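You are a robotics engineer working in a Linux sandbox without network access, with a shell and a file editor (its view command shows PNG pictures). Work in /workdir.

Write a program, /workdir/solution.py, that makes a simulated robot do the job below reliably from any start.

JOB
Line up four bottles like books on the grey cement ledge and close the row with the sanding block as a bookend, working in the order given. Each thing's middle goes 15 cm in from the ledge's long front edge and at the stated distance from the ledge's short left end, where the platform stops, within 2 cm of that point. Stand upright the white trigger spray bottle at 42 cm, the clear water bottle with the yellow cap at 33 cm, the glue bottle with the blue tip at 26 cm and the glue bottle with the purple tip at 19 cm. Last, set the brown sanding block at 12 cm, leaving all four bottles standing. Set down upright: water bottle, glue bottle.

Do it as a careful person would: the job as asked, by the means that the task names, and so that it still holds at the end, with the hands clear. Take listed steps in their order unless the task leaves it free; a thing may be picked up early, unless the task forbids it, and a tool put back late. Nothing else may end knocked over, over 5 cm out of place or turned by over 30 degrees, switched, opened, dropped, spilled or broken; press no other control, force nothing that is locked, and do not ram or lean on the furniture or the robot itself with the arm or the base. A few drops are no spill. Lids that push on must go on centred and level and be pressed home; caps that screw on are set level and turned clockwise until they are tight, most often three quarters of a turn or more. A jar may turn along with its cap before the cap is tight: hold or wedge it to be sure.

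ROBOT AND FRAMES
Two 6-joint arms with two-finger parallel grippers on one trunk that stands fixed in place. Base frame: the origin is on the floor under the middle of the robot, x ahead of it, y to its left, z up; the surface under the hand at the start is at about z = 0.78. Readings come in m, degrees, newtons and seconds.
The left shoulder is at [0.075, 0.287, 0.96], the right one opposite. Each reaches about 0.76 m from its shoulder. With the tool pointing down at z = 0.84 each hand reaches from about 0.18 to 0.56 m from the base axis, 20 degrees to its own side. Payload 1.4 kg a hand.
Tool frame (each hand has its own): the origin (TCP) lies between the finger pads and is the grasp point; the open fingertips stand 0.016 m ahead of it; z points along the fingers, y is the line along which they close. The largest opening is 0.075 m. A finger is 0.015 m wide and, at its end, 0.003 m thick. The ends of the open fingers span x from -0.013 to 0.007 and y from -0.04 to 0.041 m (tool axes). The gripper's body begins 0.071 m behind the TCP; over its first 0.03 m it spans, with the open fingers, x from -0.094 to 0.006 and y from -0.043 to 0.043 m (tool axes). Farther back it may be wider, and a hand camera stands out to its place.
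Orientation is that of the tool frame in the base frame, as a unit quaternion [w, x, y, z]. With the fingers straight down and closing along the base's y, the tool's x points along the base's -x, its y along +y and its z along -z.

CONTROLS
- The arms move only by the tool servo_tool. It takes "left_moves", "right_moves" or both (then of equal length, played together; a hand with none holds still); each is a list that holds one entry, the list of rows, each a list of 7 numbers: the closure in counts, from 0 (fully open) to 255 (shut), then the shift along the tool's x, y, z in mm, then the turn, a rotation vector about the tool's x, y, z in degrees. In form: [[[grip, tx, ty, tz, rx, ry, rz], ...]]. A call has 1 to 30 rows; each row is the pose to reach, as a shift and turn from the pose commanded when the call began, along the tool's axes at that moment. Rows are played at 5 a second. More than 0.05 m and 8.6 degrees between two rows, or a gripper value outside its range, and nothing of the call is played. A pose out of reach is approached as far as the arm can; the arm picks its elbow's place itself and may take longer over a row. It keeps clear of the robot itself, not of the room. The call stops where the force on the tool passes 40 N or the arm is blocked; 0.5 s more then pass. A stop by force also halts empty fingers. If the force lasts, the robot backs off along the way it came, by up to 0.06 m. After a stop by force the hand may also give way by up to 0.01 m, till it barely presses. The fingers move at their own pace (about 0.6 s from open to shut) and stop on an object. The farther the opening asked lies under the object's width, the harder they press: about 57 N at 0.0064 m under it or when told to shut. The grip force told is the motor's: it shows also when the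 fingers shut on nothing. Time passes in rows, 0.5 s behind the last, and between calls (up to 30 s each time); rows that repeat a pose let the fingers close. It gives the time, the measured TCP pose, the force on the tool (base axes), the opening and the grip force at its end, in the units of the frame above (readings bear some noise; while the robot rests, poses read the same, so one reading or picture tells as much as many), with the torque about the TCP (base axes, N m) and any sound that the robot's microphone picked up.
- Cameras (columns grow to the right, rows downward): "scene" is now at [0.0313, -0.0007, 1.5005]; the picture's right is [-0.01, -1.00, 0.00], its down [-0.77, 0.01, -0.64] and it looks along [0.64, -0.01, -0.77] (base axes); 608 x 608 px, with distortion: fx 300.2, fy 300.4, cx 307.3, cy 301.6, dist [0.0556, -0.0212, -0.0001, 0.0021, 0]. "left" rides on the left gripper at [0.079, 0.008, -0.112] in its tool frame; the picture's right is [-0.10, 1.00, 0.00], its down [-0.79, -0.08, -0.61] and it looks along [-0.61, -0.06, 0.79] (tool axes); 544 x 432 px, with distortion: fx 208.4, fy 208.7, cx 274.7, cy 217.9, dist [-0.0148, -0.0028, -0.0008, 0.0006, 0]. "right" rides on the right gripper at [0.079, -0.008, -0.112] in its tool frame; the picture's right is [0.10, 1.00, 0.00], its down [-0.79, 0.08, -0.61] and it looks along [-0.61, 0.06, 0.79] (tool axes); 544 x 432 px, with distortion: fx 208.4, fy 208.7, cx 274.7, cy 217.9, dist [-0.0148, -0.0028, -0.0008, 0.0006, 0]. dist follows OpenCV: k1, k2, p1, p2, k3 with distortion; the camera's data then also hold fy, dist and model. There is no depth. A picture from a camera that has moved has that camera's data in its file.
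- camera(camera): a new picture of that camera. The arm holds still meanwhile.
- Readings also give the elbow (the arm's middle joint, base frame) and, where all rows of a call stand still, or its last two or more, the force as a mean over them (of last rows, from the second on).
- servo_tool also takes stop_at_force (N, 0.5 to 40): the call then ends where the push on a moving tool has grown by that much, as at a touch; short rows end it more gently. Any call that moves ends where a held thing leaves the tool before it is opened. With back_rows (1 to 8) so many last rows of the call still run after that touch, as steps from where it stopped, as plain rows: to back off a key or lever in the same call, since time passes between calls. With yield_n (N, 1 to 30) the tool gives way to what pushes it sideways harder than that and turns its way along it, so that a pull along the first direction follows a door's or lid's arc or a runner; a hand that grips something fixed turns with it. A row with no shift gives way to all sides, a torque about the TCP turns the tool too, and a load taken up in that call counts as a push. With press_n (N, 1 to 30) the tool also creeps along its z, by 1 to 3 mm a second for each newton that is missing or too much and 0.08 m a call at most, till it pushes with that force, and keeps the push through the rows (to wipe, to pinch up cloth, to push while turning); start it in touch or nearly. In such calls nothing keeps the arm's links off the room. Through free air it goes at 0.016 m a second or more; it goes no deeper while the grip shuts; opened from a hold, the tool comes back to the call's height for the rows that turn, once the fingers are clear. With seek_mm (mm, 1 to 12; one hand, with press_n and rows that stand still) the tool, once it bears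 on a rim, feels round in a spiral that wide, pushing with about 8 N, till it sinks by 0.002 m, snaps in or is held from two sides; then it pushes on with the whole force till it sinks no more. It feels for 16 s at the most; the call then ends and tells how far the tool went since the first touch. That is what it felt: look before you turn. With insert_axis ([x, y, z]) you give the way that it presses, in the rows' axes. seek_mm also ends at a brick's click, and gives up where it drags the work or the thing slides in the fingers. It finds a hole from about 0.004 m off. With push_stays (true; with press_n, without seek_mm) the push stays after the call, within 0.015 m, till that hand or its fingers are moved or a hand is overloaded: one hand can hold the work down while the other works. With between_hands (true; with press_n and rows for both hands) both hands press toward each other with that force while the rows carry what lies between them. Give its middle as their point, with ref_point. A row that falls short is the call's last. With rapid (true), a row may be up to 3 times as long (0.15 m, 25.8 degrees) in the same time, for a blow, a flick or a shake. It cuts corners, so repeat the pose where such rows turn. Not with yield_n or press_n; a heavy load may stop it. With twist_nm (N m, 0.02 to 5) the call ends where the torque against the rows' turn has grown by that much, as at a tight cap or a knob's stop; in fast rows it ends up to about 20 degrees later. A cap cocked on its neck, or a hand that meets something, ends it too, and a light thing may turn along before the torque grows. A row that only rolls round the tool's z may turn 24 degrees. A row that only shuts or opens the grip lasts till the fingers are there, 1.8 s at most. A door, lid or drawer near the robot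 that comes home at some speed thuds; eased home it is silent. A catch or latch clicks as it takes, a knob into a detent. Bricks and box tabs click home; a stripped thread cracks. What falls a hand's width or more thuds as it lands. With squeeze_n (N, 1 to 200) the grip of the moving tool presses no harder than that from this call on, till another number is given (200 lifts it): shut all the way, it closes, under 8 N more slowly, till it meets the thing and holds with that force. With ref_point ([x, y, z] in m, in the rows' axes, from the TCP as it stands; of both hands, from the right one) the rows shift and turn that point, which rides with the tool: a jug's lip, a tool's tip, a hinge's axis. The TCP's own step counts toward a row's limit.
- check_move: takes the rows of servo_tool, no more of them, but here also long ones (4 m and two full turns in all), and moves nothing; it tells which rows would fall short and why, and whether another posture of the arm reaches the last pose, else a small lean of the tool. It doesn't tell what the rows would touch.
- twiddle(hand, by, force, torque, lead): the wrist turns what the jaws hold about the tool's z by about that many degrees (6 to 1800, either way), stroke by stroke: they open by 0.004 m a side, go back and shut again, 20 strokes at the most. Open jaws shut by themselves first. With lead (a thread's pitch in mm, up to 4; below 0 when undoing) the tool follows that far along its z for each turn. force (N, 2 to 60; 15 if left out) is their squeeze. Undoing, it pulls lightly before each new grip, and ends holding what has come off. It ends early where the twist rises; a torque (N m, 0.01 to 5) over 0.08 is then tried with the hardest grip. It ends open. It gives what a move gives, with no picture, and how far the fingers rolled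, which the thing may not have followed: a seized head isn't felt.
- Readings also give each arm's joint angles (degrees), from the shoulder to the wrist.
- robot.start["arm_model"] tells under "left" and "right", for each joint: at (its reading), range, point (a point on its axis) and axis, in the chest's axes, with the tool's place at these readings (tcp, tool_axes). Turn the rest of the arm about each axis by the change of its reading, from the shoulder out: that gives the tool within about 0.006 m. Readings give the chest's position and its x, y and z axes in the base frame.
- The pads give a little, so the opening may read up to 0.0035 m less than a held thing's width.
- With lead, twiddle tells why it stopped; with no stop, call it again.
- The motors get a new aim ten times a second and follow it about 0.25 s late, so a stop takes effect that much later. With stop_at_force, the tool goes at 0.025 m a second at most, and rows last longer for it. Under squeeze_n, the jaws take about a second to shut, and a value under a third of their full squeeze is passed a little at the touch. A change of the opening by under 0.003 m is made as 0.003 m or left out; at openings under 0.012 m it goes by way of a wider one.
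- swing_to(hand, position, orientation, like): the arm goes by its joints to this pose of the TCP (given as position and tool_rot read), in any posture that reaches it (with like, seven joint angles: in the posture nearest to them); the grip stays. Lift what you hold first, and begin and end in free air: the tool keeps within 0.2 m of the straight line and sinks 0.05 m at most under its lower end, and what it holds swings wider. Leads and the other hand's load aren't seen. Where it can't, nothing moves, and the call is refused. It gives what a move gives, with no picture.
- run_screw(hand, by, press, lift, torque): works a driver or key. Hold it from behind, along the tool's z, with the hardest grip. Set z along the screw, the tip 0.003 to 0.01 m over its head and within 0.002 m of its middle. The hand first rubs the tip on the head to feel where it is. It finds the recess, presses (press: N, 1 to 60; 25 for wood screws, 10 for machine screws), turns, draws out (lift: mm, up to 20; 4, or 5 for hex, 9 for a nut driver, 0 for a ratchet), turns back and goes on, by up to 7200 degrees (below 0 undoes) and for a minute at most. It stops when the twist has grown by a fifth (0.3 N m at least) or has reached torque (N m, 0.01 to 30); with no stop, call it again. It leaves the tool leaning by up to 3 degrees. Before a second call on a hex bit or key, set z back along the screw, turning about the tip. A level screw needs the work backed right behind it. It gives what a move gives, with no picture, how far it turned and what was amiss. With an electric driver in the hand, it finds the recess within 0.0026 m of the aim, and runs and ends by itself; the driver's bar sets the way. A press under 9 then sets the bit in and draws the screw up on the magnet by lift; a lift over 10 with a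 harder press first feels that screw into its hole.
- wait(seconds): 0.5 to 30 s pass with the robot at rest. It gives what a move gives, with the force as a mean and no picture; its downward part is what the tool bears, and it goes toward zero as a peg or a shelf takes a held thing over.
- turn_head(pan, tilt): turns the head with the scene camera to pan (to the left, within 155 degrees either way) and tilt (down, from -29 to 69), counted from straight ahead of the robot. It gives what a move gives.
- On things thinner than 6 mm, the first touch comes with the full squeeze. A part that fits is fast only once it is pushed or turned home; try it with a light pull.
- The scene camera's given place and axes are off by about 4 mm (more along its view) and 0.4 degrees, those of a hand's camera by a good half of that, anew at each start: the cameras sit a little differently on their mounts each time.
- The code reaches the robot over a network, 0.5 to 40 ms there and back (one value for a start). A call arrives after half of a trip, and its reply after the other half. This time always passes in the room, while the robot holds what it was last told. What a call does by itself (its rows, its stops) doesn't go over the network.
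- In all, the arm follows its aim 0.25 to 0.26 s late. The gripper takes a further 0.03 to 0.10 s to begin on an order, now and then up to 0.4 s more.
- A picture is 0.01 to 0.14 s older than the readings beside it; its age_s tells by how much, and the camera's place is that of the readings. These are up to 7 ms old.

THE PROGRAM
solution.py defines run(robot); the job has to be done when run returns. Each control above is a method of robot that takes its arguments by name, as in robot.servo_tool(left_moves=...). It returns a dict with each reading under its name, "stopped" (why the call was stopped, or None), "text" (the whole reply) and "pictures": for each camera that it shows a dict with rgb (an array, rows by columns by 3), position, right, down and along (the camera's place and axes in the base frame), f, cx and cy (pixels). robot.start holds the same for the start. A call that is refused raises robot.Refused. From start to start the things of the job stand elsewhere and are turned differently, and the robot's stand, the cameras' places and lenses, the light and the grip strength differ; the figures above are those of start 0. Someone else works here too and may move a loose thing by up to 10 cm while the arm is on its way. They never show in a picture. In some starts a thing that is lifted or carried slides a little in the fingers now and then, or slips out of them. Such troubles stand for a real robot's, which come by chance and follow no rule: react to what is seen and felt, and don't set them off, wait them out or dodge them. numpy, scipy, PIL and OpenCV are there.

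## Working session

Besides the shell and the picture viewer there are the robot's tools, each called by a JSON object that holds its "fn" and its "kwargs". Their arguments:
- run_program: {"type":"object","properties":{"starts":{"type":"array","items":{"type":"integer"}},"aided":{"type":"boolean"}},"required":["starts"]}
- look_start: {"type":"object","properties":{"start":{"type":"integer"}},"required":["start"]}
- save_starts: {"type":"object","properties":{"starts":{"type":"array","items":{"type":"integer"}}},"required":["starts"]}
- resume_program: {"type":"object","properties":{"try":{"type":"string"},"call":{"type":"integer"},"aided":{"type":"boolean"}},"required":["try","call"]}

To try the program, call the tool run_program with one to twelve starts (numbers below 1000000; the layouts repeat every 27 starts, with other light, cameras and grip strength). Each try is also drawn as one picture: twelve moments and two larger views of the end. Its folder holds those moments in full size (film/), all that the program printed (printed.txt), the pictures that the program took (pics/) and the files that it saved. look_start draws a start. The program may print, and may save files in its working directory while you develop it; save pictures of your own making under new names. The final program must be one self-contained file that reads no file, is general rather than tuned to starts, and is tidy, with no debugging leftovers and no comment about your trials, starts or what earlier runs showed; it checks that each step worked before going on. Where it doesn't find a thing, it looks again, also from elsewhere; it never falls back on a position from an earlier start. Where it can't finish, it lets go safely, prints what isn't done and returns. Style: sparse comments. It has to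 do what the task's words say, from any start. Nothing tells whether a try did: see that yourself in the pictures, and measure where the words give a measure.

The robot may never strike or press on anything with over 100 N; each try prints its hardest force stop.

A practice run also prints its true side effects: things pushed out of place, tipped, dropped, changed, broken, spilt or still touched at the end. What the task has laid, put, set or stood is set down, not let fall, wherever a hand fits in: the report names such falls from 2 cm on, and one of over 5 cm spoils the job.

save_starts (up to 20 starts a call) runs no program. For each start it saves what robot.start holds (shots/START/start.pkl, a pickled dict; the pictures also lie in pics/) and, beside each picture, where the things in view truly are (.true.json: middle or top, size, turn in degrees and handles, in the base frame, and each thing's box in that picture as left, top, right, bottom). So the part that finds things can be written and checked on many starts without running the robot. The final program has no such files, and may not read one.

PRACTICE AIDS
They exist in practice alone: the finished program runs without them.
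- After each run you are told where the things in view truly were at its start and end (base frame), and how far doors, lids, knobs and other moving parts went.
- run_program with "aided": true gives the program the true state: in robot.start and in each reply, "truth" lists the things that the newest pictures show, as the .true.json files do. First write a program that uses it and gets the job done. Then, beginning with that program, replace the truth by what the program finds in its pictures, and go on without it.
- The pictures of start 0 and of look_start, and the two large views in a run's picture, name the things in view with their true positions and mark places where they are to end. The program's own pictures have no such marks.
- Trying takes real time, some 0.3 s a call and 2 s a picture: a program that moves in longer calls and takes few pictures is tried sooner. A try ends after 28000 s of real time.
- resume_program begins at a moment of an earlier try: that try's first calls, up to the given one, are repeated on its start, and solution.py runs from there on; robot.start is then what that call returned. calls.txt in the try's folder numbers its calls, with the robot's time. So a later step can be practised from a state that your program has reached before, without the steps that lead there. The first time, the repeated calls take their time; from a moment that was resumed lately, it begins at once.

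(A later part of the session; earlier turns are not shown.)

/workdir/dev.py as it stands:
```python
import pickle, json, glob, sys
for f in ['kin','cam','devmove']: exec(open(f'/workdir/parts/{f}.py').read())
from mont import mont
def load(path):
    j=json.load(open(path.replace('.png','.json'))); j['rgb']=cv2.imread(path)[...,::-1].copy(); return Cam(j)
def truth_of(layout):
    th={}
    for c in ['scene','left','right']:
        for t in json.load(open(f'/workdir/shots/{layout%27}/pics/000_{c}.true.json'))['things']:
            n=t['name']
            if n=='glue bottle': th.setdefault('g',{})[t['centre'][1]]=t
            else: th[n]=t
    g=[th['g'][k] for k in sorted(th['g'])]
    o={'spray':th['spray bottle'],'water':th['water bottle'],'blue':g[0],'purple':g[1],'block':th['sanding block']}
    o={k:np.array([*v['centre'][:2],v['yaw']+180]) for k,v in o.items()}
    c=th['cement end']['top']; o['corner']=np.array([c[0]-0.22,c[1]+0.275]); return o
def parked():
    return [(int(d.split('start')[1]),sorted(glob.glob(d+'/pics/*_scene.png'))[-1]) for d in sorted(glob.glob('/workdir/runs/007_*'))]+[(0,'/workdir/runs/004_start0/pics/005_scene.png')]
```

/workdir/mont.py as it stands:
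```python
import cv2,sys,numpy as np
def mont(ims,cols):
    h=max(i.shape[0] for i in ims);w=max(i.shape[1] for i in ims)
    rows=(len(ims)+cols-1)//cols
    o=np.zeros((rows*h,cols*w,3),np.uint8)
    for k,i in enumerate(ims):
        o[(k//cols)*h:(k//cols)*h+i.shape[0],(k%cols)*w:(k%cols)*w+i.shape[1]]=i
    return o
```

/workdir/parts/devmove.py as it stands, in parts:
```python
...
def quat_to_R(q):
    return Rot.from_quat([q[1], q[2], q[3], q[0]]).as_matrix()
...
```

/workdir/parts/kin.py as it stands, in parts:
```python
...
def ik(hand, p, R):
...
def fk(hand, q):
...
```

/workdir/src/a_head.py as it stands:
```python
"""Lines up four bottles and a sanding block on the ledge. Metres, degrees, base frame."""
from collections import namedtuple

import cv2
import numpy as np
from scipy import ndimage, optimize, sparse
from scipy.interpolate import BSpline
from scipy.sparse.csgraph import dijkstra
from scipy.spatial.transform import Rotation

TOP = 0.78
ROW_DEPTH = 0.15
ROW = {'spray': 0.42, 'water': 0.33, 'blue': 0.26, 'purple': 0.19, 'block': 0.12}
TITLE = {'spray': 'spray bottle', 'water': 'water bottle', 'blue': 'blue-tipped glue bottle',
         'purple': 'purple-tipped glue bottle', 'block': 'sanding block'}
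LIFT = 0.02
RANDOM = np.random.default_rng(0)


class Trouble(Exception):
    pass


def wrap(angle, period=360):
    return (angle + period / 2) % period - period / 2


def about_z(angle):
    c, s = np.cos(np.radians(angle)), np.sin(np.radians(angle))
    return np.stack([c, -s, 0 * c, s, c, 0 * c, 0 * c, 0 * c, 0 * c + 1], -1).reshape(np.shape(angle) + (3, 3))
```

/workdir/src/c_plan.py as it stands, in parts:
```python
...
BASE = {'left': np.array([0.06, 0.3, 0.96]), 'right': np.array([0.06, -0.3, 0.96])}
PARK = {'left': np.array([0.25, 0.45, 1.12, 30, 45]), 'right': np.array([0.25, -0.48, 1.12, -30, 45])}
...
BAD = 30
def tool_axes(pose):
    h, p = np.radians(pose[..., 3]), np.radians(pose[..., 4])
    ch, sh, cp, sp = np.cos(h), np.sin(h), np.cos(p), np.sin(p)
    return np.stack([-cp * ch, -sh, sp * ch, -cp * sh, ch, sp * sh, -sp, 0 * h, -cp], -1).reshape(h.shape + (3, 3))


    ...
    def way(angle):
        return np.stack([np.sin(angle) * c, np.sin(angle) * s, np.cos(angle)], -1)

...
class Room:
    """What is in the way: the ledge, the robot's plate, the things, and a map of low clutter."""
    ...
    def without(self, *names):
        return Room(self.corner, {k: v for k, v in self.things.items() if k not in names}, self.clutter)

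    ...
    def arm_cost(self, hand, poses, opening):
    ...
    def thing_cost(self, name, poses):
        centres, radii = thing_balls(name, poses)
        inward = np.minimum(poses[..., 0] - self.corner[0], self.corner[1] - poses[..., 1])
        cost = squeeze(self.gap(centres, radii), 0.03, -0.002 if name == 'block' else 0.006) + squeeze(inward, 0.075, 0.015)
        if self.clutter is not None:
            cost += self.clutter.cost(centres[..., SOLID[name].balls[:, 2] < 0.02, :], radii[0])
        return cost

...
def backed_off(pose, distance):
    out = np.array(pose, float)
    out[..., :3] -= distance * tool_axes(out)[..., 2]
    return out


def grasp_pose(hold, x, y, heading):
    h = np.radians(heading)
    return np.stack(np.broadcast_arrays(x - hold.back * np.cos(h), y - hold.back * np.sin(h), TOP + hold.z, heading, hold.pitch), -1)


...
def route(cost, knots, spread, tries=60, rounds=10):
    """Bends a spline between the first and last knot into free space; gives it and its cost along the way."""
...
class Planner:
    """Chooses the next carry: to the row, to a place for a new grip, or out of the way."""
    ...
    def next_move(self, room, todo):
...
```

```bash
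cd /workdir; cat > src/e_arm.py <<'E'
# ---------------------------------------------------------------- moving

class Arm:
    """One arm. Its soft joints trail the command, so the command leads by what was last missing."""

    def __init__(self, robot, hand):
        self.robot, self.hand = robot, hand
        self.twist, self.lead, self.lead_turn = np.eye(3), np.zeros(3), np.zeros(3)
        self.grip, self.opening = 0, 0.075
        self.note(robot.start)
        self.resync()

    def note(self, reply):
        w, x, y, z = reply[self.hand + '_tool_rot']
        self.p, self.axes = np.array(reply[self.hand + '_position']), Rotation.from_quat([x, y, z, w]).as_matrix()
        self.width, self.force = reply[self.hand + '_grip_width'], np.array(reply[self.hand + '_force'])

    def resync(self):
        self.aim = self.p, self.axes
        true = self.axes @ self.twist
        heading = np.degrees(np.arctan2(-true[0, 1], true[1, 1]))
        self.pose = np.r_[self.p, heading, np.degrees(np.arctan2(-true[2, 0], -true[2, 2]))]

    def command(self, poses):
        return poses[..., :3] + self.lead, Rotation.from_rotvec(self.lead_turn).as_matrix() @ tool_axes(poses) @ self.twist.T

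    def send(self, poses, **options):
        """Plays the poses as rows, from wherever the last command stands. False if the call was cut short."""
        (p, axes), (from_p, from_axes) = self.command(poses), self.command(self.pose)
        rest = np.linspace(1, 0, len(poses) + 1)[1:, None]
        p = p + rest * (self.aim[0] - from_p)
        axes = Rotation.from_rotvec(rest * Rotation.from_matrix(self.aim[1] @ from_axes.T).as_rotvec()).as_matrix() @ axes
        rows = np.c_[np.full(len(p), self.grip), (p - self.aim[0]) @ self.aim[1] * 1000,
                     Rotation.from_matrix(self.aim[1].T @ axes).as_rotvec(degrees=True)]
        reply = self.robot.servo_tool(**{self.hand + '_moves': [rows.round(3).tolist()]}, **options)
        self.note(reply)
        self.aim, self.pose = (p[-1], axes[-1]), poses[-1].copy()
        self.stopped = reply['stopped'] or next((key for key in reply if 'out of reach' in key), None)
        if self.stopped:
            self.resync()
        return not self.stopped

    def follow(self, path, step=0.036, turn=7.0, **options):
        path = np.vstack([self.pose, path])
        change = np.diff(path, axis=0)
        clock = np.r_[0, np.cumsum(np.maximum(np.linalg.norm(change[:, :3], axis=1) / step,
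                                              np.linalg.norm(change[:, 3:], axis=1) / turn) + 1e-6)]
        marks = np.linspace(0, clock[-1], int(clock[-1] / 26) + 2)
        for a, b in zip(marks, marks[1:]):
            n = np.arange(int(b - a) + 3)
            pace = np.cumsum(np.minimum(np.minimum(n + 1, len(n) - n), 3))
            times = a + (b - a) * pace / pace[-1]
            if not self.send(np.stack([np.interp(times, clock, v) for v in path.T], -1), **options):
                return False
        return True

    def missing(self):
        turn = Rotation.from_matrix(tool_axes(self.pose) @ self.twist.T @ self.axes.T).as_rotvec()
        return self.pose[:3] - self.p, turn

    def learn(self, share=0.8):
        shift, turn = self.missing()
        self.lead = np.clip(self.lead + share * shift, -0.03, 0.03)
        self.lead_turn = np.clip(self.lead_turn + share * turn, -0.08, 0.08)

    def settle(self, within=0.002, tries=3):
        for _ in range(tries):
            shift, turn = self.missing()
            if np.linalg.norm(shift) < within and np.linalg.norm(turn) < within * 8:
                break
            self.learn()
            if not self.send(np.tile(self.pose, (2, 1))):
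                return False
        return True

    def open(self, opening, **options):
        self.opening, self.grip = opening, round(255 * (1 - opening / 0.075))
        self.send(self.pose[None], **options)

    def travel(self, room, target):
        """Takes the empty hand to the target by a free way."""
        def cost(poses):
            return room.arm_cost(self.hand, poses, self.opening)

        allowed = max(BAD, cost(np.stack([self.pose, target])).max() + 5)
        for rise in (0.05, 0.12, 0.0, 0.18, 0.08, 0.12):
            knots = np.linspace(self.pose, target, 6)
            knots[1:-1, 2] += rise
            path, costs = route(cost, knots, np.array([0.05, 0.05, 0.04, 18, 14]), 90, 14)
            if costs.max() < allowed:
                break
        else:
            raise Trouble(f'no free way for the {self.hand} hand')
        if not self.follow(path):
            raise Trouble(f'the {self.hand} hand was stopped: {self.stopped}')


E
cat > exp2.py <<'E'
import pickle, time
YAW={'spray':0,'water':0,'blue':0,'purple':0,'block':90}
class Spy:
    def __init__(s, r):
        s.r=r; s.start=r.start; s.log=[]; s.tag=''; s.truth={}; s.Refused=r.Refused; s.take(r.start)
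    def take(s, rep):
        for t in rep.get('truth',[]) if not isinstance(rep.get('truth'),dict) else rep['truth']['things']:
            n={'spray bottle':'spray','water bottle':'water','sanding block':'block'}.get(t['name'],t['name'])
            if n=='glue bottle':
                c=np.array(t['centre'][:2])
                if 'blue' in s.truth and 'purple' in s.truth: n=min(['blue','purple'],key=lambda k:np.linalg.norm(np.array(s.truth[k]['centre'][:2])-c))
                elif 'corner' in s.truth or True: n='blue' if round(t['centre'][1]*100)%5==4 else 'purple'
            s.truth[n]=t
    def __getattr__(s,name):
        def f(**kw):
            rep=getattr(s.r,name)(**kw); s.take(rep)
            s.log.append((s.tag,name,kw,{k:v for k,v in rep.items() if k not in('pictures','truth')},dict(s.truth)))
            return rep
        return f
def run(robot):
    R=Spy(robot)
    try: job(R)
    finally: pickle.dump(R.log,open('log.pkl','wb'))
def job(R):
    arms={h:Arm(R,h) for h in BASE}
    def pose(n): t=R.truth[n]; return np.array([*t['centre'][:2],t['yaw']+180])
    def look(c,tag): R.tag=tag; R.camera(camera=c)
    def show(tag,a,n):
        t=R.truth[n]; print(f"  {tag} miss{(a.missing()[0]*1000).round().astype(int)} lead{(a.lead*1000).round().astype(int)} F{a.force} w{a.width} thing-tcp{((np.array(t['centre'])-a.p)*1000).round().astype(int)} z{t['foot_top_z'][0]} tilt{t['tilt']} yaw{t['yaw']+180}")
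    R.turn_head(pan=0,tilt=53); look('scene','first')
    c=R.truth['cement end']['top']; corner=np.array([c[0]-.22,c[1]+.275])
    room=lambda: Room(corner,{n:pose(n) for n in ROW})
    for h in BASE: arms[h].travel(room(),PARK[h])
    goals={n:np.array([corner[0]+ROW_DEPTH,corner[1]-ROW[n]+(0.008 if n=='block' else -0.002 if n=='purple' else 0),YAW[n]]) for n in ROW}
    P=Planner(goals); todo=list(ROW)
    for k in range(14):
        look('scene','survey')
        if np.linalg.norm(pose(todo[0])[:2]-goals[todo[0]][:2])<0.02: todo.pop(0)
        if not todo: break
        m=P.next_move(room(),todo); n=m.name; a=arms[m.hand]
        print(n,m.hand,m.hold.pitch,m.path[0].round(3),m.path[-1].round(3))
        before=pose(n); g=grasp_pose(m.hold,*m.path[0])
        R.tag='go'; a.open(m.hold.opening); a.travel(room(),backed_off(g,m.hold.way)); a.settle()
        look(m.hand,'pre'); look('scene','pre')
        if np.linalg.norm(pose(n)[:2]-before[:2])>0.005:
            print('MOVED',before,pose(n)); a.travel(room(),PARK[m.hand]); continue
        R.tag='in'; a.follow(g,0.012); a.settle(); look(m.hand,'at'); show('at',a,n)
        R.tag='shut'; a.open(0); look(m.hand,'shut'); show('shut',a,n)
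        R.tag='lift'; a.follow(g+[0,0,LIFT,0,0],0.008); look('scene','lift'); show('lift',a,n); a.settle(); look(m.hand,'lifted'); show('lifted',a,n)
        free=room().without(n)
        def cost(p): return free.arm_cost(m.hand,grasp_pose(m.hold,*np.moveaxis(p,-1,0))+[0,0,LIFT,0,0],m.hold.width)+free.thing_cost(n,p-[0,0,m.turn])
        knots=np.stack([np.interp(np.linspace(0,1,8),np.linspace(0,1,len(m.path)),v) for v in m.path.T],-1)
        path,cs=route(cost,knots,np.array([.012,.012,8]))
        R.tag='carry'; ok=a.follow(grasp_pose(m.hold,*path.T)+[0,0,LIFT,0,0],0.014,5)
        look('scene','carried'); show('carried',a,n)
        if not ok: print('STOP',a.stopped)
        a.settle(); look(m.hand,'over'); look('scene','over'); show('over',a,n)
        R.tag='down'; out=[]
        for i in range(8):
            a.send((a.pose-[0,0,0.004,0,0])[None]); out.append(f"{(a.pose[2]-g[2])*1000:.0f}:{(a.p[2]-g[2])*1000:.1f}/{a.force[2]:.1f}/{(R.truth[n]['foot_top_z'][0]-TOP)*1000:.0f}")
        print('  down',' '.join(out)); look('scene','down'); show('down',a,n)
        R.tag='open'; a.open(m.hold.opening); look(m.hand,'open'); show('open',a,n)
        e=grasp_pose(m.hold,*m.path[-1]); a.lead*=0; a.lead_turn*=0
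        R.tag='out'; a.follow(backed_off(e,m.hold.way),0.015); look(m.hand,'out'); a.travel(room(),PARK[m.hand])
        look('scene','done'); print('  err',((pose(n)[:2]-m.path[-1,:2])*1000).round(),'tilt',R.truth[n]['tilt'],'yaw',pose(n)[2],'maxcost',cs.max().round(1))
E
cat src/a_head.py src/b_shapes.py src/c_plan.py src/e_arm.py exp2.py > solution.py; python3 -c "
import pickle;s=pickle.load(open('shots/0/start.pkl','rb'));print(s.keys())"; python3 -c "import solution"
```

```text
dict_keys(['stopped', 'text', 'time_s', 'left_position', 'left_tool_rot', 'left_force', 'left_moment', 'left_grip_width', 'left_finger_force', 'left_joint angles', 'left_elbow', 'right_position', 'right_tool_rot', 'right_force', 'right_moment', 'right_grip_width', 'right_finger_force', 'right_joint angles', 'right_elbow', 'chest position', 'chest axes', 'head pan, tilt', 'pictures', 'arm_model'])
```

{"fn": "run_program", "kwargs": {"starts": [0], "aided": true}}

```text
start 0: the program ran to its end; ended at 520 s after 538 calls; force stops 0; side effects: glue bottle tipped; picture: runs/008_start0/film.png
truly, at the start (base frame, m): spray bottle middle [0.371, -0.202, 0.915], turned -90.0 degrees; cement end top [0.51, 0.08, 0.78], turned -90.0 degrees; water bottle middle [0.646, -0.141, 0.886], turned 89.0 degrees; glue bottle middle [0.58, -0.01, 0.867], turned -90.0 degrees; glue bottle middle [0.58, 0.1, 0.867], turned -90.0 degrees; sanding block middle [0.356, 0.185, 0.795], turned -90.0 degrees; spray bottle trigger middle [0.371, -0.165, 1.005], turned to -0.0 degrees (shut 0.0, open 20.0); paint brush middle [0.43, -0.35, 0.788], turned 0.0 degrees; rubber stamp middle [0.61, -0.41, 0.819], turned -75.0 degrees
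truly, at the end (base frame, m): spray bottle middle [0.431, -0.048, 0.915], turned -1.0 degrees; cement end top [0.51, 0.08, 0.78], turned -90.0 degrees; water bottle middle [0.427, 0.022, 0.886], turned 77.0 degrees; glue bottle middle [0.502, 0.309, 0.801], turned -146.0 degrees; glue bottle middle [0.58, 0.1, 0.867], turned -90.0 degrees; sanding block middle [0.419, 0.281, 0.795], turned -64.0 degrees; paint brush middle [0.43, -0.35, 0.788], turned 0.0 degrees
truly, parts that move: spray bottle trigger turns from 0 (shut) to 20 (open) degrees: -0 at the start, -0 to -0 on the way, -0 at the end
2/-2 4:4.3/0.9/-2 0:2.4/1.0/-2 -4:-3.3/1.3/-2 -8:-7.1/2.2/-2 -12:-11.0/2.3/-2
  down miss[ 0  1 -1] lead[-1 -1 -5] F[0.3 0.2 2.3] w0.0 thing-tcp[  62  215 -112] z0.778 tilt90 yaw34.0
  open miss[2 0 2] lead[-1 -1 -5] F[-4.1  1.3 -0.2] w0.0545 thing-tcp[  64  214 -109] z0.778 tilt90 yaw34.0
  err [ 62. 214.] tilt 90 yaw 34.0 maxcost 2.1
blue left 35 [  0.502   0.309 -56.   ] [  0.44    0.095 -90.   ]
  at miss[-1 -1  0] lead[ 0  0 -6] F[-5.  -0.8  0. ] w0.0545 thing-tcp[  -1   -1 -123] z0.778 tilt90 yaw34.0
  shut miss[-1  0  2] lead[ 0  0 -6] F[-1.  -0.8  1.2] w0.0 thing-tcp[  -1    0 -121] z0.778 tilt90 yaw34.0
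  lift miss[2 0 9] lead[ 0  0 -6] F[-3.6 -0.9 -1.4] w0.0 thing-tcp[   2    0 -134] z0.778 tilt90 yaw34.0
  lifted miss[0 0 1] lead[2 1 6] F[-0.6  0.6 -1.4] w0.0 thing-tcp[   0    0 -142] z0.778 tilt90 yaw34.0
  carried miss[-2 -2 -7] lead[2 1 6] F[-8.9  3.1 -2.1] w0.0 thing-tcp[  60  212 -150] z0.778 tilt90 yaw34.0
  over miss[0 1 0] lead[ 0 -1 -3] F[2.7 0.1 1. ] w0.0 thing-tcp[  62  214 -143] z0.778 tilt90 yaw34.0
  down 16:16.7/-0.2/-2 12:13.9/0.5/-2 8:10.6/1.7/-2 4:6.9/0.7/-2 0:2.3/2.1/-2 -4:-2.7/2.0/-2 -8:-5.6/2.1/-2 -12:-9.9/2.7/-2
  down miss[ 0  1 -2] lead[ 0 -1 -3] F[1.  1.2 2.7] w0.0 thing-tcp[  62  215 -113] z0.778 tilt90 yaw34.0
  open miss[ 0  1 -1] lead[ 0 -1 -3] F[-2.8  0.8  0.4] w0.0545 thing-tcp[  62  215 -112] z0.778 tilt90 yaw34.0
  err [ 62. 214.] tilt 90 yaw 34.0 maxcost 2.1
blue left 35 [  0.502   0.309 -56.   ] [  0.44    0.095 -90.   ]
  at miss[-1  0  0] lead[ 0  0 -5] F[1.4 1.3 1.8] w0.0545 thing-tcp[  -1    0 -123] z0.778 tilt90 yaw34.0
  shut miss[-1  1  1] lead[ 0  0 -5] F[1.  1.1 2.2] w0.0 thing-tcp[  -1    1 -122] z0.778 tilt90 yaw34.0
  lift miss[ 2  1 10] lead[ 0  0 -5] F[-2.  -0.1 -2. ] w0.0 thing-tcp[   2    1 -133] z0.778 tilt90 yaw34.0
  lifted miss[-1 -1 -1] lead[3 1 6] F[8.6 1.  1. ] w0.0 thing-tcp[  -1   -1 -144] z0.778 tilt90 yaw34.0
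  carried miss[-2 -2 -1] lead[3 1 6] F[ 6.4 -0.9 -0.1] w0.0 thing-tcp[  60  212 -144] z0.778 tilt90 yaw34.0
  over miss[0 0 0] lead[1 0 5] F[ 0.3  1.7 -1.2] w0.0 thing-tcp[  62  214 -143] z0.778 tilt90 yaw34.0
  down 16:17.5/0.7/-2 12:15.7/2.1/-2 8:10.9/2.0/-2 4:8.7/1.3/-2 0:5.0/0.1/-2 -4:1.9/2.2/-2 -8:-1.1/0.8/-2 -12:-3.4/1.2/-2
  down miss[-1  1 -9] lead[1 0 5] F[0.2 0.4 1.2] w0.0 thing-tcp[  61  215 -120] z0.778 tilt90 yaw34.0
  open miss[-1  1 -9] lead[1 0 5] F[0.5 0.  1. ] w0.0543 thing-tcp[  61  215 -120] z0.778 tilt90 yaw34.0
  err [ 62. 214.] tilt 90 yaw 34.0 maxcost 2.1
```

```bash
cd /workdir; head -62 runs/008_start0/printed.txt
```

```text
block left 40 [  0.356   0.185 -90.   ] [  0.44    0.288 -75.   ]
  at miss[-1  0  0] lead[-1  1 -4] F[-3.8  0.4  1.3] w0.075 thing-tcp[ -1 -15  -6] z0.78 tilt0 yaw90.0
  shut miss[-1  0  0] lead[-1  1 -4] F[0.7 1.  2.1] w0.0614 thing-tcp[  0 -15  -6] z0.78 tilt0 yaw90.0
  lift miss[ 5 -1  9] lead[-1  1 -4] F[ 1.4  0.1 -3.1] w0.0614 thing-tcp[ -1 -16  -6] z0.789 tilt2 yaw90.0
  lifted miss[ 0 -1  1] lead[3 0 4] F[ 0.7  1.4 -3. ] w0.0614 thing-tcp[ -1 -15  -7] z0.797 tilt1 yaw90.0
  carried miss[2 0 4] lead[3 0 4] F[ 0.3 -1.2 -1.5] w0.0614 thing-tcp[  4 -19  -5] z0.796 tilt1 yaw104.0
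  over miss[ 0  0 -1] lead[5 0 8] F[ 2.  -0.3 -1.4] w0.0614 thing-tcp[  5 -19  -6] z0.8 tilt1 yaw105.0
  down 16:20.4/0.0/20 12:20.3/-0.4/20 8:19.4/0.9/19 4:15.0/1.2/15 0:10.9/1.6/10 -4:7.2/1.8/7 -8:2.7/1.8/2 -12:0.1/2.0/0
  down miss[ -6  -1 -12] lead[5 0 8] F[ 0.3 -0.8  2. ] w0.0614 thing-tcp[  5 -19  -5] z0.78 tilt1 yaw105.0
  open miss[ -6  -1 -12] lead[5 0 8] F[-1.8 -1.5  1.3] w0.075 thing-tcp[  5 -19  -6] z0.78 tilt0 yaw105.0
  err [ 4. -3.] tilt 0 yaw 107.0 maxcost 0.1
spray left 62 [  0.371  -0.202 -90.   ] [ 0.44  -0.065  0.   ]
  at miss[-2  1  4] lead[-1 -2 -6] F[ 6.  -6.5  4.2] w0.06 thing-tcp[  -2    1 -113] z0.78 tilt0 yaw90.0
  shut miss[0 1 5] lead[-1 -2 -6] F[-0.2  0.2 -0.1] w0.0322 thing-tcp[   2    1 -112] z0.78 tilt1 yaw90.0
  lift miss[-1 -3 24] lead[-1 -2 -6] F[-7.2  7.7 -7.4] w0.0322 thing-tcp[   2    0 -112] z0.779 tilt1 yaw91.0
  lifted miss[ 1 -3 23] lead[ -2 -13  30] F[-10.   10.7 -10.6] w0.0322 thing-tcp[  -2    3 -113] z0.78 tilt2 yaw91.0
  carried miss[16  6 20] lead[ -2 -13  30] F[ -2.3   6.8 -10.3] w0.0322 thing-tcp[   9    9 -113] z0.782 tilt4 yaw175.0
  over miss[ 0  2 21] lead[16 -2 30] F[-2.7  3.9 -9.2] w0.0322 thing-tcp[  10    8 -112] z0.78 tilt4 yaw179.0
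  down 16:-1.1/-5.2/0 12:-3.0/-3.2/-2 8:-3.7/-1.4/-1 4:-4.3/-0.6/-1 0:-4.3/-2.6/-1 -4:-4.6/-0.9/0 -8:-5.1/-0.6/-1 -12:-5.4/-0.3/-1
  down miss[-9 -2 -7] lead[16 -2 30] F[ 2.8 -5.1 -0.3] w0.0322 thing-tcp[   8    6 -111] z0.779 tilt2 yaw182.0
  open miss[-14   4 -13] lead[16 -2 30] F[ 2.5 -4.8  0.3] w0.06 thing-tcp[   1   17 -118] z0.78 tilt0 yaw182.0
  err [15. 14.] tilt 0 yaw 182.0 maxcost 0.7
spray left 62 [ 0.455 -0.051  2.   ] [ 0.44  -0.065  0.   ]
  at miss[-1  0 -2] lead[ 4 -2 -3] F[-4.4  4.  -1.1] w0.06 thing-tcp[  -1    0 -119] z0.78 tilt0 yaw182.0
  shut miss[-3  3 -2] lead[ 4 -2 -3] F[-1.7  2.2 -0.2] w0.0239 thing-tcp[  -3    3 -119] z0.78 tilt0 yaw182.0
  lift miss[-2  3 16] lead[ 4 -2 -3] F[-4.2  4.9 -5.9] w0.0239 thing-tcp[  -5    4 -120] z0.779 tilt2 yaw181.0
  lifted miss[ 2 -1 14] lead[ 6  2 30] F[ 2.9 -4.4 -3.4] w0.0239 thing-tcp[  -7    8 -121] z0.778 tilt4 yaw180.0
  carried miss[-1 -4 14] lead[ 6  2 30] F[ 3.4 -4.6 -3.1] w0.0239 thing-tcp[  -5   12 -121] z0.778 tilt5 yaw179.0
  over miss[ 2 -1 15] lead[ 8 -9 30] F[ -6.1  12.3 -11.2] w0.0239 thing-tcp[  -4   10 -121] z0.779 tilt4 yaw179.0
  down 16:5.9/-3.2/-1 12:5.8/-0.7/-1 8:5.5/1.3/-1 4:5.1/1.7/-1 0:5.1/2.3/-1 -4:4.9/4.4/-1 -8:4.3/4.0/-1 -12:4.6/5.1/-1
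  down miss[  1  -1 -17] lead[ 8 -9 30] F[ 2.4 -7.2  5.1] w0.0239 thing-tcp[  -5    8 -121] z0.779 tilt3 yaw179.0
  open miss[ -6   7 -25] lead[ 8 -9 30] F[ 1.4 -3.5  1.3] w0.0598 thing-tcp[ -15   22 -130] z0.78 tilt1 yaw179.0
  err [-9. 17.] tilt 0 yaw 179.0 maxcost 0.0
blue left 50 [ 5.8e-01 -1.0e-02 -4.5e+01] [  0.38    0.095 -90.   ]
  at miss[-1  1  1] lead[ 1  0 -7] F[ 3.3 -1.2  0.5] w0.0538 thing-tcp[ -1   1 -55] z0.78 tilt0 yaw90.0
  shut miss[-2  4 -2] lead[ 1  0 -7] F[-0.7  0.1  1.4] w0.029 thing-tcp[  3   4 -57] z0.78 tilt1 yaw92.0
  lift miss[ 5 -1 17] lead[ 1  0 -7] F[-5.8  3.7 -4.2] w0.029 thing-tcp[  0   5 -58] z0.779 tilt3 yaw92.0
  lifted miss[ 1 -1  8] lead[11 -5 24] F[-2.7  0.6 -3.8] w0.029 thing-tcp[  1   5 -59] z0.787 tilt3 yaw92.0
  carried miss[ -6   0 -13] lead[11 -5 24] F[-7.5 -0.9 -4.8] w0.029 thing-tcp[194   5 -89] z0.78 tilt0 yaw90.0
  over miss[ 0  0 -1] lead[ 4 -5  9] F[ 1.2 -0.1  0.2] w0.029 thing-tcp[200   5 -77] z0.78 tilt0 yaw90.0
  down 16:18.8/-0.9/0 12:14.0/-1.0/0 8:11.7/-0.5/0 4:7.4/-0.5/0 0:3.3/-1.1/0 -4:-1.1/1.0/0 -8:-3.9/0.0/0 -12:-4.2/2.0/0
  down miss[-2  1 -8] lead[ 4 -5  9] F[ 0.4 -1.   2. ] w0.029 thing-tcp[198   6 -52] z0.78 tilt0 yaw90.0
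  open miss[-4  3 -8] lead[ 4 -5  9] F[1.  0.1 1.4] w0.0538 thing-tcp[196   8 -53] z0.78 tilt0 yaw90.0
  err [200.   5.] tilt 0 yaw 90.0 maxcost 0.0
purple left 35 [  0.381   0.093 -27.   ] [  0.56    0.223 -45.   ]
  at miss[0 1 0] lead[ 0 -1 -4] F[-0.1 -0.2  2.8] w0.0538 thing-tcp[  0   1 -57] z0.78 tilt0 yaw48.0
  shut miss[-2  3 -3] lead[ 0 -1 -4] F[-0.2 -1.1  3.8] w0.029 thing-tcp[ -1   2 -59] z0.78 tilt2 yaw48.0
  lift miss[ 7 -3 16] lead[ 0 -1 -4] F[-1.   1.3 -4.5] w0.029 thing-tcp[ -4   5 -59] z0.779 tilt4 yaw48.0
  lifted miss[ 0 -1  0] lead[ 9 -5 16] F[ 4.  -3.6 -2.1] w0.029 thing-tcp[ -2   3 -60] z0.795 tilt2 yaw48.0
  carried miss[-1  3 -6] lead[ 9 -5 16] F[ 3.1 -0.4 -0.2] w0.0288 thing-tcp[-182 -123  -66] z0.795 tilt2 yaw48.0
  over miss[ 0  1 -1] lead[ 8 -2 11] F[-4.7 -0.4 -4. ] w0.0288 thing-tcp[-181 -125  -61] z0.795 tilt2 yaw48.0
  down 16:19.7/-0.1/15 12:15.1/-2.1/15 8:11.3/1.0/15 4:9.3/-0.1/15 0:5.7/-0.2/15 -4:1.8/0.6/15 -8:0.2/2.2/15 -12:0.2/4.3/15
  down miss[ -1   2 -12] lead[ 8 -2 11] F[1.5 0.6 4.3] w0.029 thing-tcp[-182 -124  -40] z0.795 tilt2 yaw48.0
  open miss[ -6   2 -14] lead[ 8 -2 11] F[2.8 0.8 2. ] w0.0538 thing-tcp[-187 -124  -42] z0.795 tilt2 yaw48.0
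  err [-181. -126.] tilt 2 yaw 48.0 maxcost 0.0
purple left 35 [  0.379   0.097 -42.   ] [  0.56    0.223 -45.   ]
  at miss[1 0 0] lead[ 0 -1 -3] F[-2.4  1.9  0.7] w0.0538 thing-tcp[  1   0 -40] z0.795 tilt2 yaw48.0
  shut miss[0 0 0] lead[ 0 -1 -3] F[-1.1  0.6  0.1] w0.0 thing-tcp[  0   0 -40] z0.795 tilt2 yaw48.0
  lift miss[ 2  0 10] lead[ 0 -1 -3] F[ 0.   0.1 -3.6] w0.0 thing-tcp[  2   0 -50] z0.795 tilt2 yaw48.0
  lifted miss[0 0 1] lead[ 1 -1  5] F[-0.3  0.8 -1.7] w0.0 thing-tcp[  0   0 -59] z0.795 tilt2 yaw48.0
  carried miss[ 2  4 -9] lead[ 1 -1  5] F[-9.5 -1.1 -1.7] w0.0 thing-tcp[-180 -122  -69] z0.795 tilt2 yaw48.0
  over miss[-4  2 -6] lead[  0   5 -13] F[-4.9 -0.5  2.9] w0.0 thing-tcp[-185 -124  -66] z0.795 tilt2 yaw48.0
```

View /workdir/runs/008_start0/film.png

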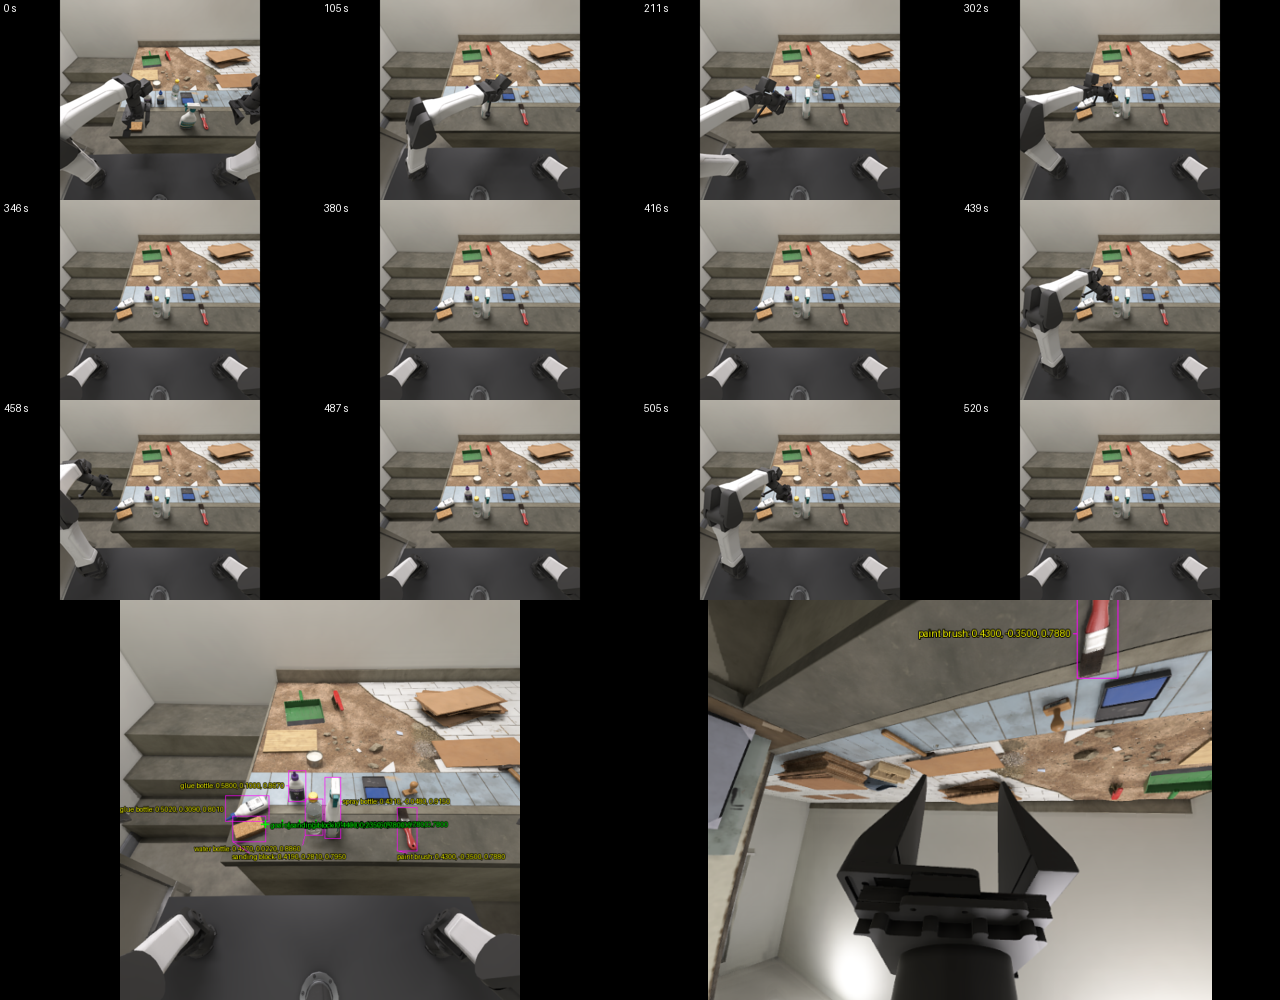

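```bash
cd /workdir; cat > t8.py <<'E'
from dev import *
import matplotlib; matplotlib.use('Agg'); import matplotlib.pyplot as plt
E
python3 t8.py 2>&1 | tail -1
cat > t8.py <<'E'
from dev import *
log=pickle.load(open(sys.argv[1]+'/log.pkl','rb')); h=sys.argv[2]
st=pickle.load(open('shots/0/start.pkl','rb'))
def jac(h,q):
    p,R,_=fk(h,q); J=np.zeros((6,6))
    for i in range(6):
        d=np.zeros(6); d[i]=1e-3
        p2,R2,_=fk(h,q+d); J[:3,i]=(p2-p)/np.radians(1e-3); J[3:,i]=Rot.from_matrix(R2@R.T).as_rotvec()/np.radians(1e-3)
    return J
p,R=np.array(st[h+'_position']),quat_to_R(st[h+'_tool_rot'])
D=[];qprev=ik(h,p,R)[0]
for tag,name,kw,rep,tr in log:
    if name!='servo_tool' or h+'_moves' not in kw: continue
    rows=np.array(kw[h+'_moves'][0]); r=rows[-1]
    p,R=p+R@r[1:4]/1000,R@Rot.from_rotvec(r[4:],degrees=True).as_matrix()
    if rep['stopped'] or any('reach' in k for k in rep): print('cut',tag,rep['stopped'])
    pm,Rm=np.array(rep[h+'_position']),quat_to_R(rep[h+'_tool_rot'])
    qc,qm=ik(h,p,R)[0],ik(h,pm,Rm)[0]
    tau=-jac(h,qm).T@np.r_[rep[h+'_force'],rep[h+'_moment']]
    D.append((tag,qc-qm,tau,qm-qprev,qm,rep[h+'_grip_width'])); qprev=qm
dq=np.array([d[1] for d in D]); tau=np.array([d[2] for d in D]); mv=np.array([d[3] for d in D]); tags=np.array([d[0] for d in D])
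print(len(D))
for j in range(6):
    A=np.c_[np.radians(dq[:,j]),np.ones(len(D))]; c=np.linalg.lstsq(A,tau[:,j],rcond=None)[0]
    free=np.isin(tags,['go','in','out'])
    up=free&(mv[:,j]>1); dn=free&(mv[:,j]<-1)
    print(j,'K,off',c.round(2),'res',(A@c-tau[:,j]).std().round(3),'lag up %.2f±%.2f down %.2f±%.2f'%(dq[up,j].mean(),dq[up,j].std(),dq[dn,j].mean(),dq[dn,j].std()),'tau up %.2f dn %.2f'%(tau[up,j].mean(),tau[dn,j].mean()))
pickle.dump(D,open('D.pkl','wb'))
for d in D[:110]:
    if d[0] in('lift','carry','lifted','carried','shut'): print(d[0],d[1].round(1),d[2].round(2),d[3].round(1),d[5])
E
python3 t8.py runs/008_start0 left
```

```text
ModuleNotFoundError: No module named 'matplotlib'
313
0 K,off [7.02 0.02] res 0.621 lag up 0.24±0.18 down -0.17±0.11 tau up 0.15 dn 0.02
1 K,off [48.22 -0.2 ] res 0.935 lag up 0.75±0.17 down -0.29±0.40 tau up -0.27 dn -0.34
2 K,off [94.13  0.28] res 1.08 lag up 0.05±0.35 down -0.65±0.34 tau up 0.13 dn -1.31
3 K,off [ 1.55 -0.13] res 0.959 lag up 0.23±0.33 down -0.29±0.45 tau up -0.27 dn -0.59
4 K,off [9.23 0.04] res 0.243 lag up 0.12±0.37 down -0.31±0.23 tau up 0.10 dn 0.02
5 K,off [4.46 0.  ] res 0.136 lag up 0.20±0.22 down -0.40±0.20 tau up 0.00 dn -0.09
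shut [-0.2  0.5  0.   0.1  0.6  0.1] [-0.37  0.69  0.64  0.16 -0.01  0.02] [-0.   0.   0.  -0.   0.1  0.2] 0.0614
lift [-0.2 -1.  -0.4  0.2  0.6  0.2] [-0.17 -0.65 -0.05  0.3  -0.21  0.07] [ 0.  -1.7 -1.1  4.5  0.  -0. ] 0.0614
lift [-0.2 -0.6 -0.4  0.1 -0.1  0.1] [-0.45 -0.74 -0.36  0.13 -0.41  0.07] [-0.1 -1.5 -0.4  0.5  0.6  0. ] 0.0614
carry [ 0.  -0.8 -0.4  0.1 -0.4  0. ] [ 0.44 -0.49 -0.28  0.03  0.05  0.01] [ 16.6  12.7 -18.6   7.5  -0.   -2.1] 0.0614
carried [ 0.3 -0.9 -0.3 -0.  -1.  -0.1] [ 0.01 -0.91 -0.31  0.2  -0.27  0.06] [-0.1 -0.1 -0.3  0.4  0.  -0.1] 0.0614
carried [ 0.2 -0.7 -0.5  0.2 -0.8 -0.1] [ 0.14 -0.25  0.37  0.4  -0.06  0.09] [ 0.4 -0.4  0.2 -0.3 -0.9 -0. ] 0.0614
shut [-0.2  0.   0.  -0.1  0.3  0.1] [ 0.09 -0.06 -0.1  -0.08  0.06  0.01] [-0.1  0.1  0.2  0.  -0.3  0. ] 0.0322
lift [-0.2 -0.6 -1.5 -0.4 -0.8  1. ] [ 1.29 -3.18 -4.2  -2.61  0.46 -0.09] [ 0.   1.2 -3.9  5.2  1.1 -0.9] 0.0322
lift [-0.2 -1.4 -2.  -2.4 -1.9  1.6] [ 1.44 -4.79 -4.97 -2.69  0.2   0.03] [ 0.   0.3 -1.5  2.5  0.3  0.1] 0.0322
lift [-0.2 -2.  -2.5 -4.3 -2.9  1.2] [-0.5  -3.76 -2.35 -0.57 -0.67  0.33] [ 0.1 -0.1  0.1 -0.2  0.   1. ] 0.0322
lift [-0.4 -2.  -2.1 -5.4 -2.8  0.2] [ 1.56 -4.79 -6.06 -3.92  0.3  -0.27] [-0.3  0.9 -1.8  1.5 -0.  -0.7] 0.0322
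carry [-0.2 -1.5 -3.3 -4.5  4.1 -0.2] [-1.51 -4.52 -4.95 -2.46  0.16  0.24] [ -5.1 -12.2  16.5   3.1  74.3  55. ] 0.0322
carried [ 0.1 -2.  -2.6 -5.5  4.6 -0.5] [-1.42 -5.05 -6.44 -3.62  0.17  0.37] [ 0.4  2.4 -2.8  1.   2.6  1.4] 0.0322
carried [ 0.1 -2.2 -2.1 -5.4  4.7 -0.1] [-1.47 -5.42 -6.29 -3.36  0.22  0.28] [ 0.6  0.8 -1.4  0.8  0.4  0.2] 0.0322
carried [ 0.2 -2.2 -2.2 -5.1  4.5 -0.3] [-0.42 -4.21 -4.1  -1.88  0.51  0.09] [-0.  -0.1  0.2 -0.   0.4  0.6] 0.0322
shut [ 0.2  0.4  0.3 -0.3 -0.2 -0.5] [-0.35  0.1  -0.53 -0.5  -0.24  0.05] [ 0.1  0.1  0.  -0.9 -0.5 -0. ] 0.0239
lift [ 0.1 -0.6 -1.3  0.4  0.3 -1. ] [-0.5  -2.06 -2.82 -1.42 -0.14 -0.02] [ 0.   1.2 -3.3  4.  -0.5  0.4] 0.0239
lift [-0.  -1.4 -1.5 -0.5  1.2 -1.3] [-1.04 -3.07 -3.14 -1.31 -0.05 -0.09] [ 0.   0.  -0.9  1.9 -0.3 -0. ] 0.0239
lift [ 0.1 -2.3 -1.4 -2.2  2.1 -1.9] [ 0.84 -2.74 -1.19  0.25  0.8  -0.39] [-0.2  0.  -0.6  1.2 -0.1  0.1] 0.0239
lift [-0.1 -3.  -0.8 -4.1  3.  -1.2] [ 0.7  -1.96 -0.32  0.64  0.58 -0.26] [ 0.2 -0.2  0.4 -0.6 -0.1 -1.3] 0.0239
carry [-0.4 -3.2 -0.6 -4.   2.5 -0.3] [ 0.58 -1.88 -0.16  0.73  0.6  -0.21] [-2.1 -0.   0.2 -0.   0.8 -0.8] 0.0239
carried [-0.3 -2.8 -0.9 -4.6  1.8  0.6] [ 1.29 -1.08  1.63  1.78  0.93 -0.26] [-0.2 -0.8  1.5 -0.9  0.7  1.1] 0.0239
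carried [-0.4 -1.9 -2.3 -4.3  2.   0.4] [-1.38 -3.19 -3.87 -1.99 -0.21  0.2 ] [-0.1  0.1 -0.2  0.3 -0.1  0.6] 0.0239
carried [-0.2 -1.7 -2.5 -4.5  2.   0.1] [-2.43 -4.37 -6.14 -3.56 -0.47  0.47] [-0.2  0.8 -1.2  0.6  0.1  0.3] 0.0239
shut [ 0.   0.7 -0.1  0.9  0.7 -0.2] [ 0.25  0.74  0.36  0.04  0.18 -0.03] [-0.1 -0.1  0.1 -0.9 -0.4  0.5] 0.029
lift [ 0.   0.1 -1.6  0.1  0.4 -0.2] [-0.08 -2.55 -3.07 -1.82  0.03 -0.05] [ 0.  -0.1 -1.9  4.9  0.3 -0. ] 0.029
lift [ 0.1 -0.5 -1.3 -1.8  0.1 -0.2] [-0.25 -1.76 -1.18 -0.43 -0.07 -0.04] [ 0.1  0.2 -1.8  2.4  0.2 -0.4] 0.029
lift [ 0.1 -0.9 -1.3 -2.4 -0.3 -0.2] [-0.08 -2.11 -1.81 -0.89 -0.03 -0.01] [ 0.  -0.  -0.2 -0.8  0.2  0. ] 0.029
lift [ 0.1 -1.4 -1.3 -2.7 -0.6 -0.2] [ 0.5  -2.31 -2.11 -1.1   0.09 -0.08] [ 0.  -0.   0.  -0.5 -0.1 -0. ] 0.029
carry [ 0.2 -0.5 -0.6 -1.3 -1.8 -0.1] [ 1.73 -1.67 -3.24 -1.68  0.11 -0.32] [  9.7 -35.1  43.   17.3 -33.2 -51.5] 0.029
carried [ 0.3 -0.3 -0.3 -1.2 -2.  -0.1] [-0.17 -0.53 -0.27  0.08 -0.26  0.08] [ 0.   0.5  1.1 -0.6 -0.6 -0.1] 0.029
carried [ 0.2  0.1 -0.8 -0.4 -1.9 -0.1] [-0.22  0.01  0.3   0.18 -0.18  0.02] [ 0.1  0.1  1.  -0.8 -0.5  0. ] 0.029
shut [ 0.   0.5  0.6 -0.   0.1 -0.3] [ 0.35  1.29  1.33  0.38  0.06 -0.04] [ 0.1 -0.1 -0.2 -0.6 -0.3  0. ] 0.029
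lift [ 0.1 -0.6 -1.4  0.   0.1 -0.3] [-0.19 -1.52 -1.84 -0.64 -0.06  0.03] [-0.  -0.1 -1.4  4.6  0.  -0. ] 0.029
lift [-0.  -1.2 -1.3 -1.1  0.4 -0.1] [ 0.1  -2.   -2.21 -0.74  0.09 -0.04] [ 0.2 -0.3 -1.4  1.5 -0.  -0.3] 0.029
```

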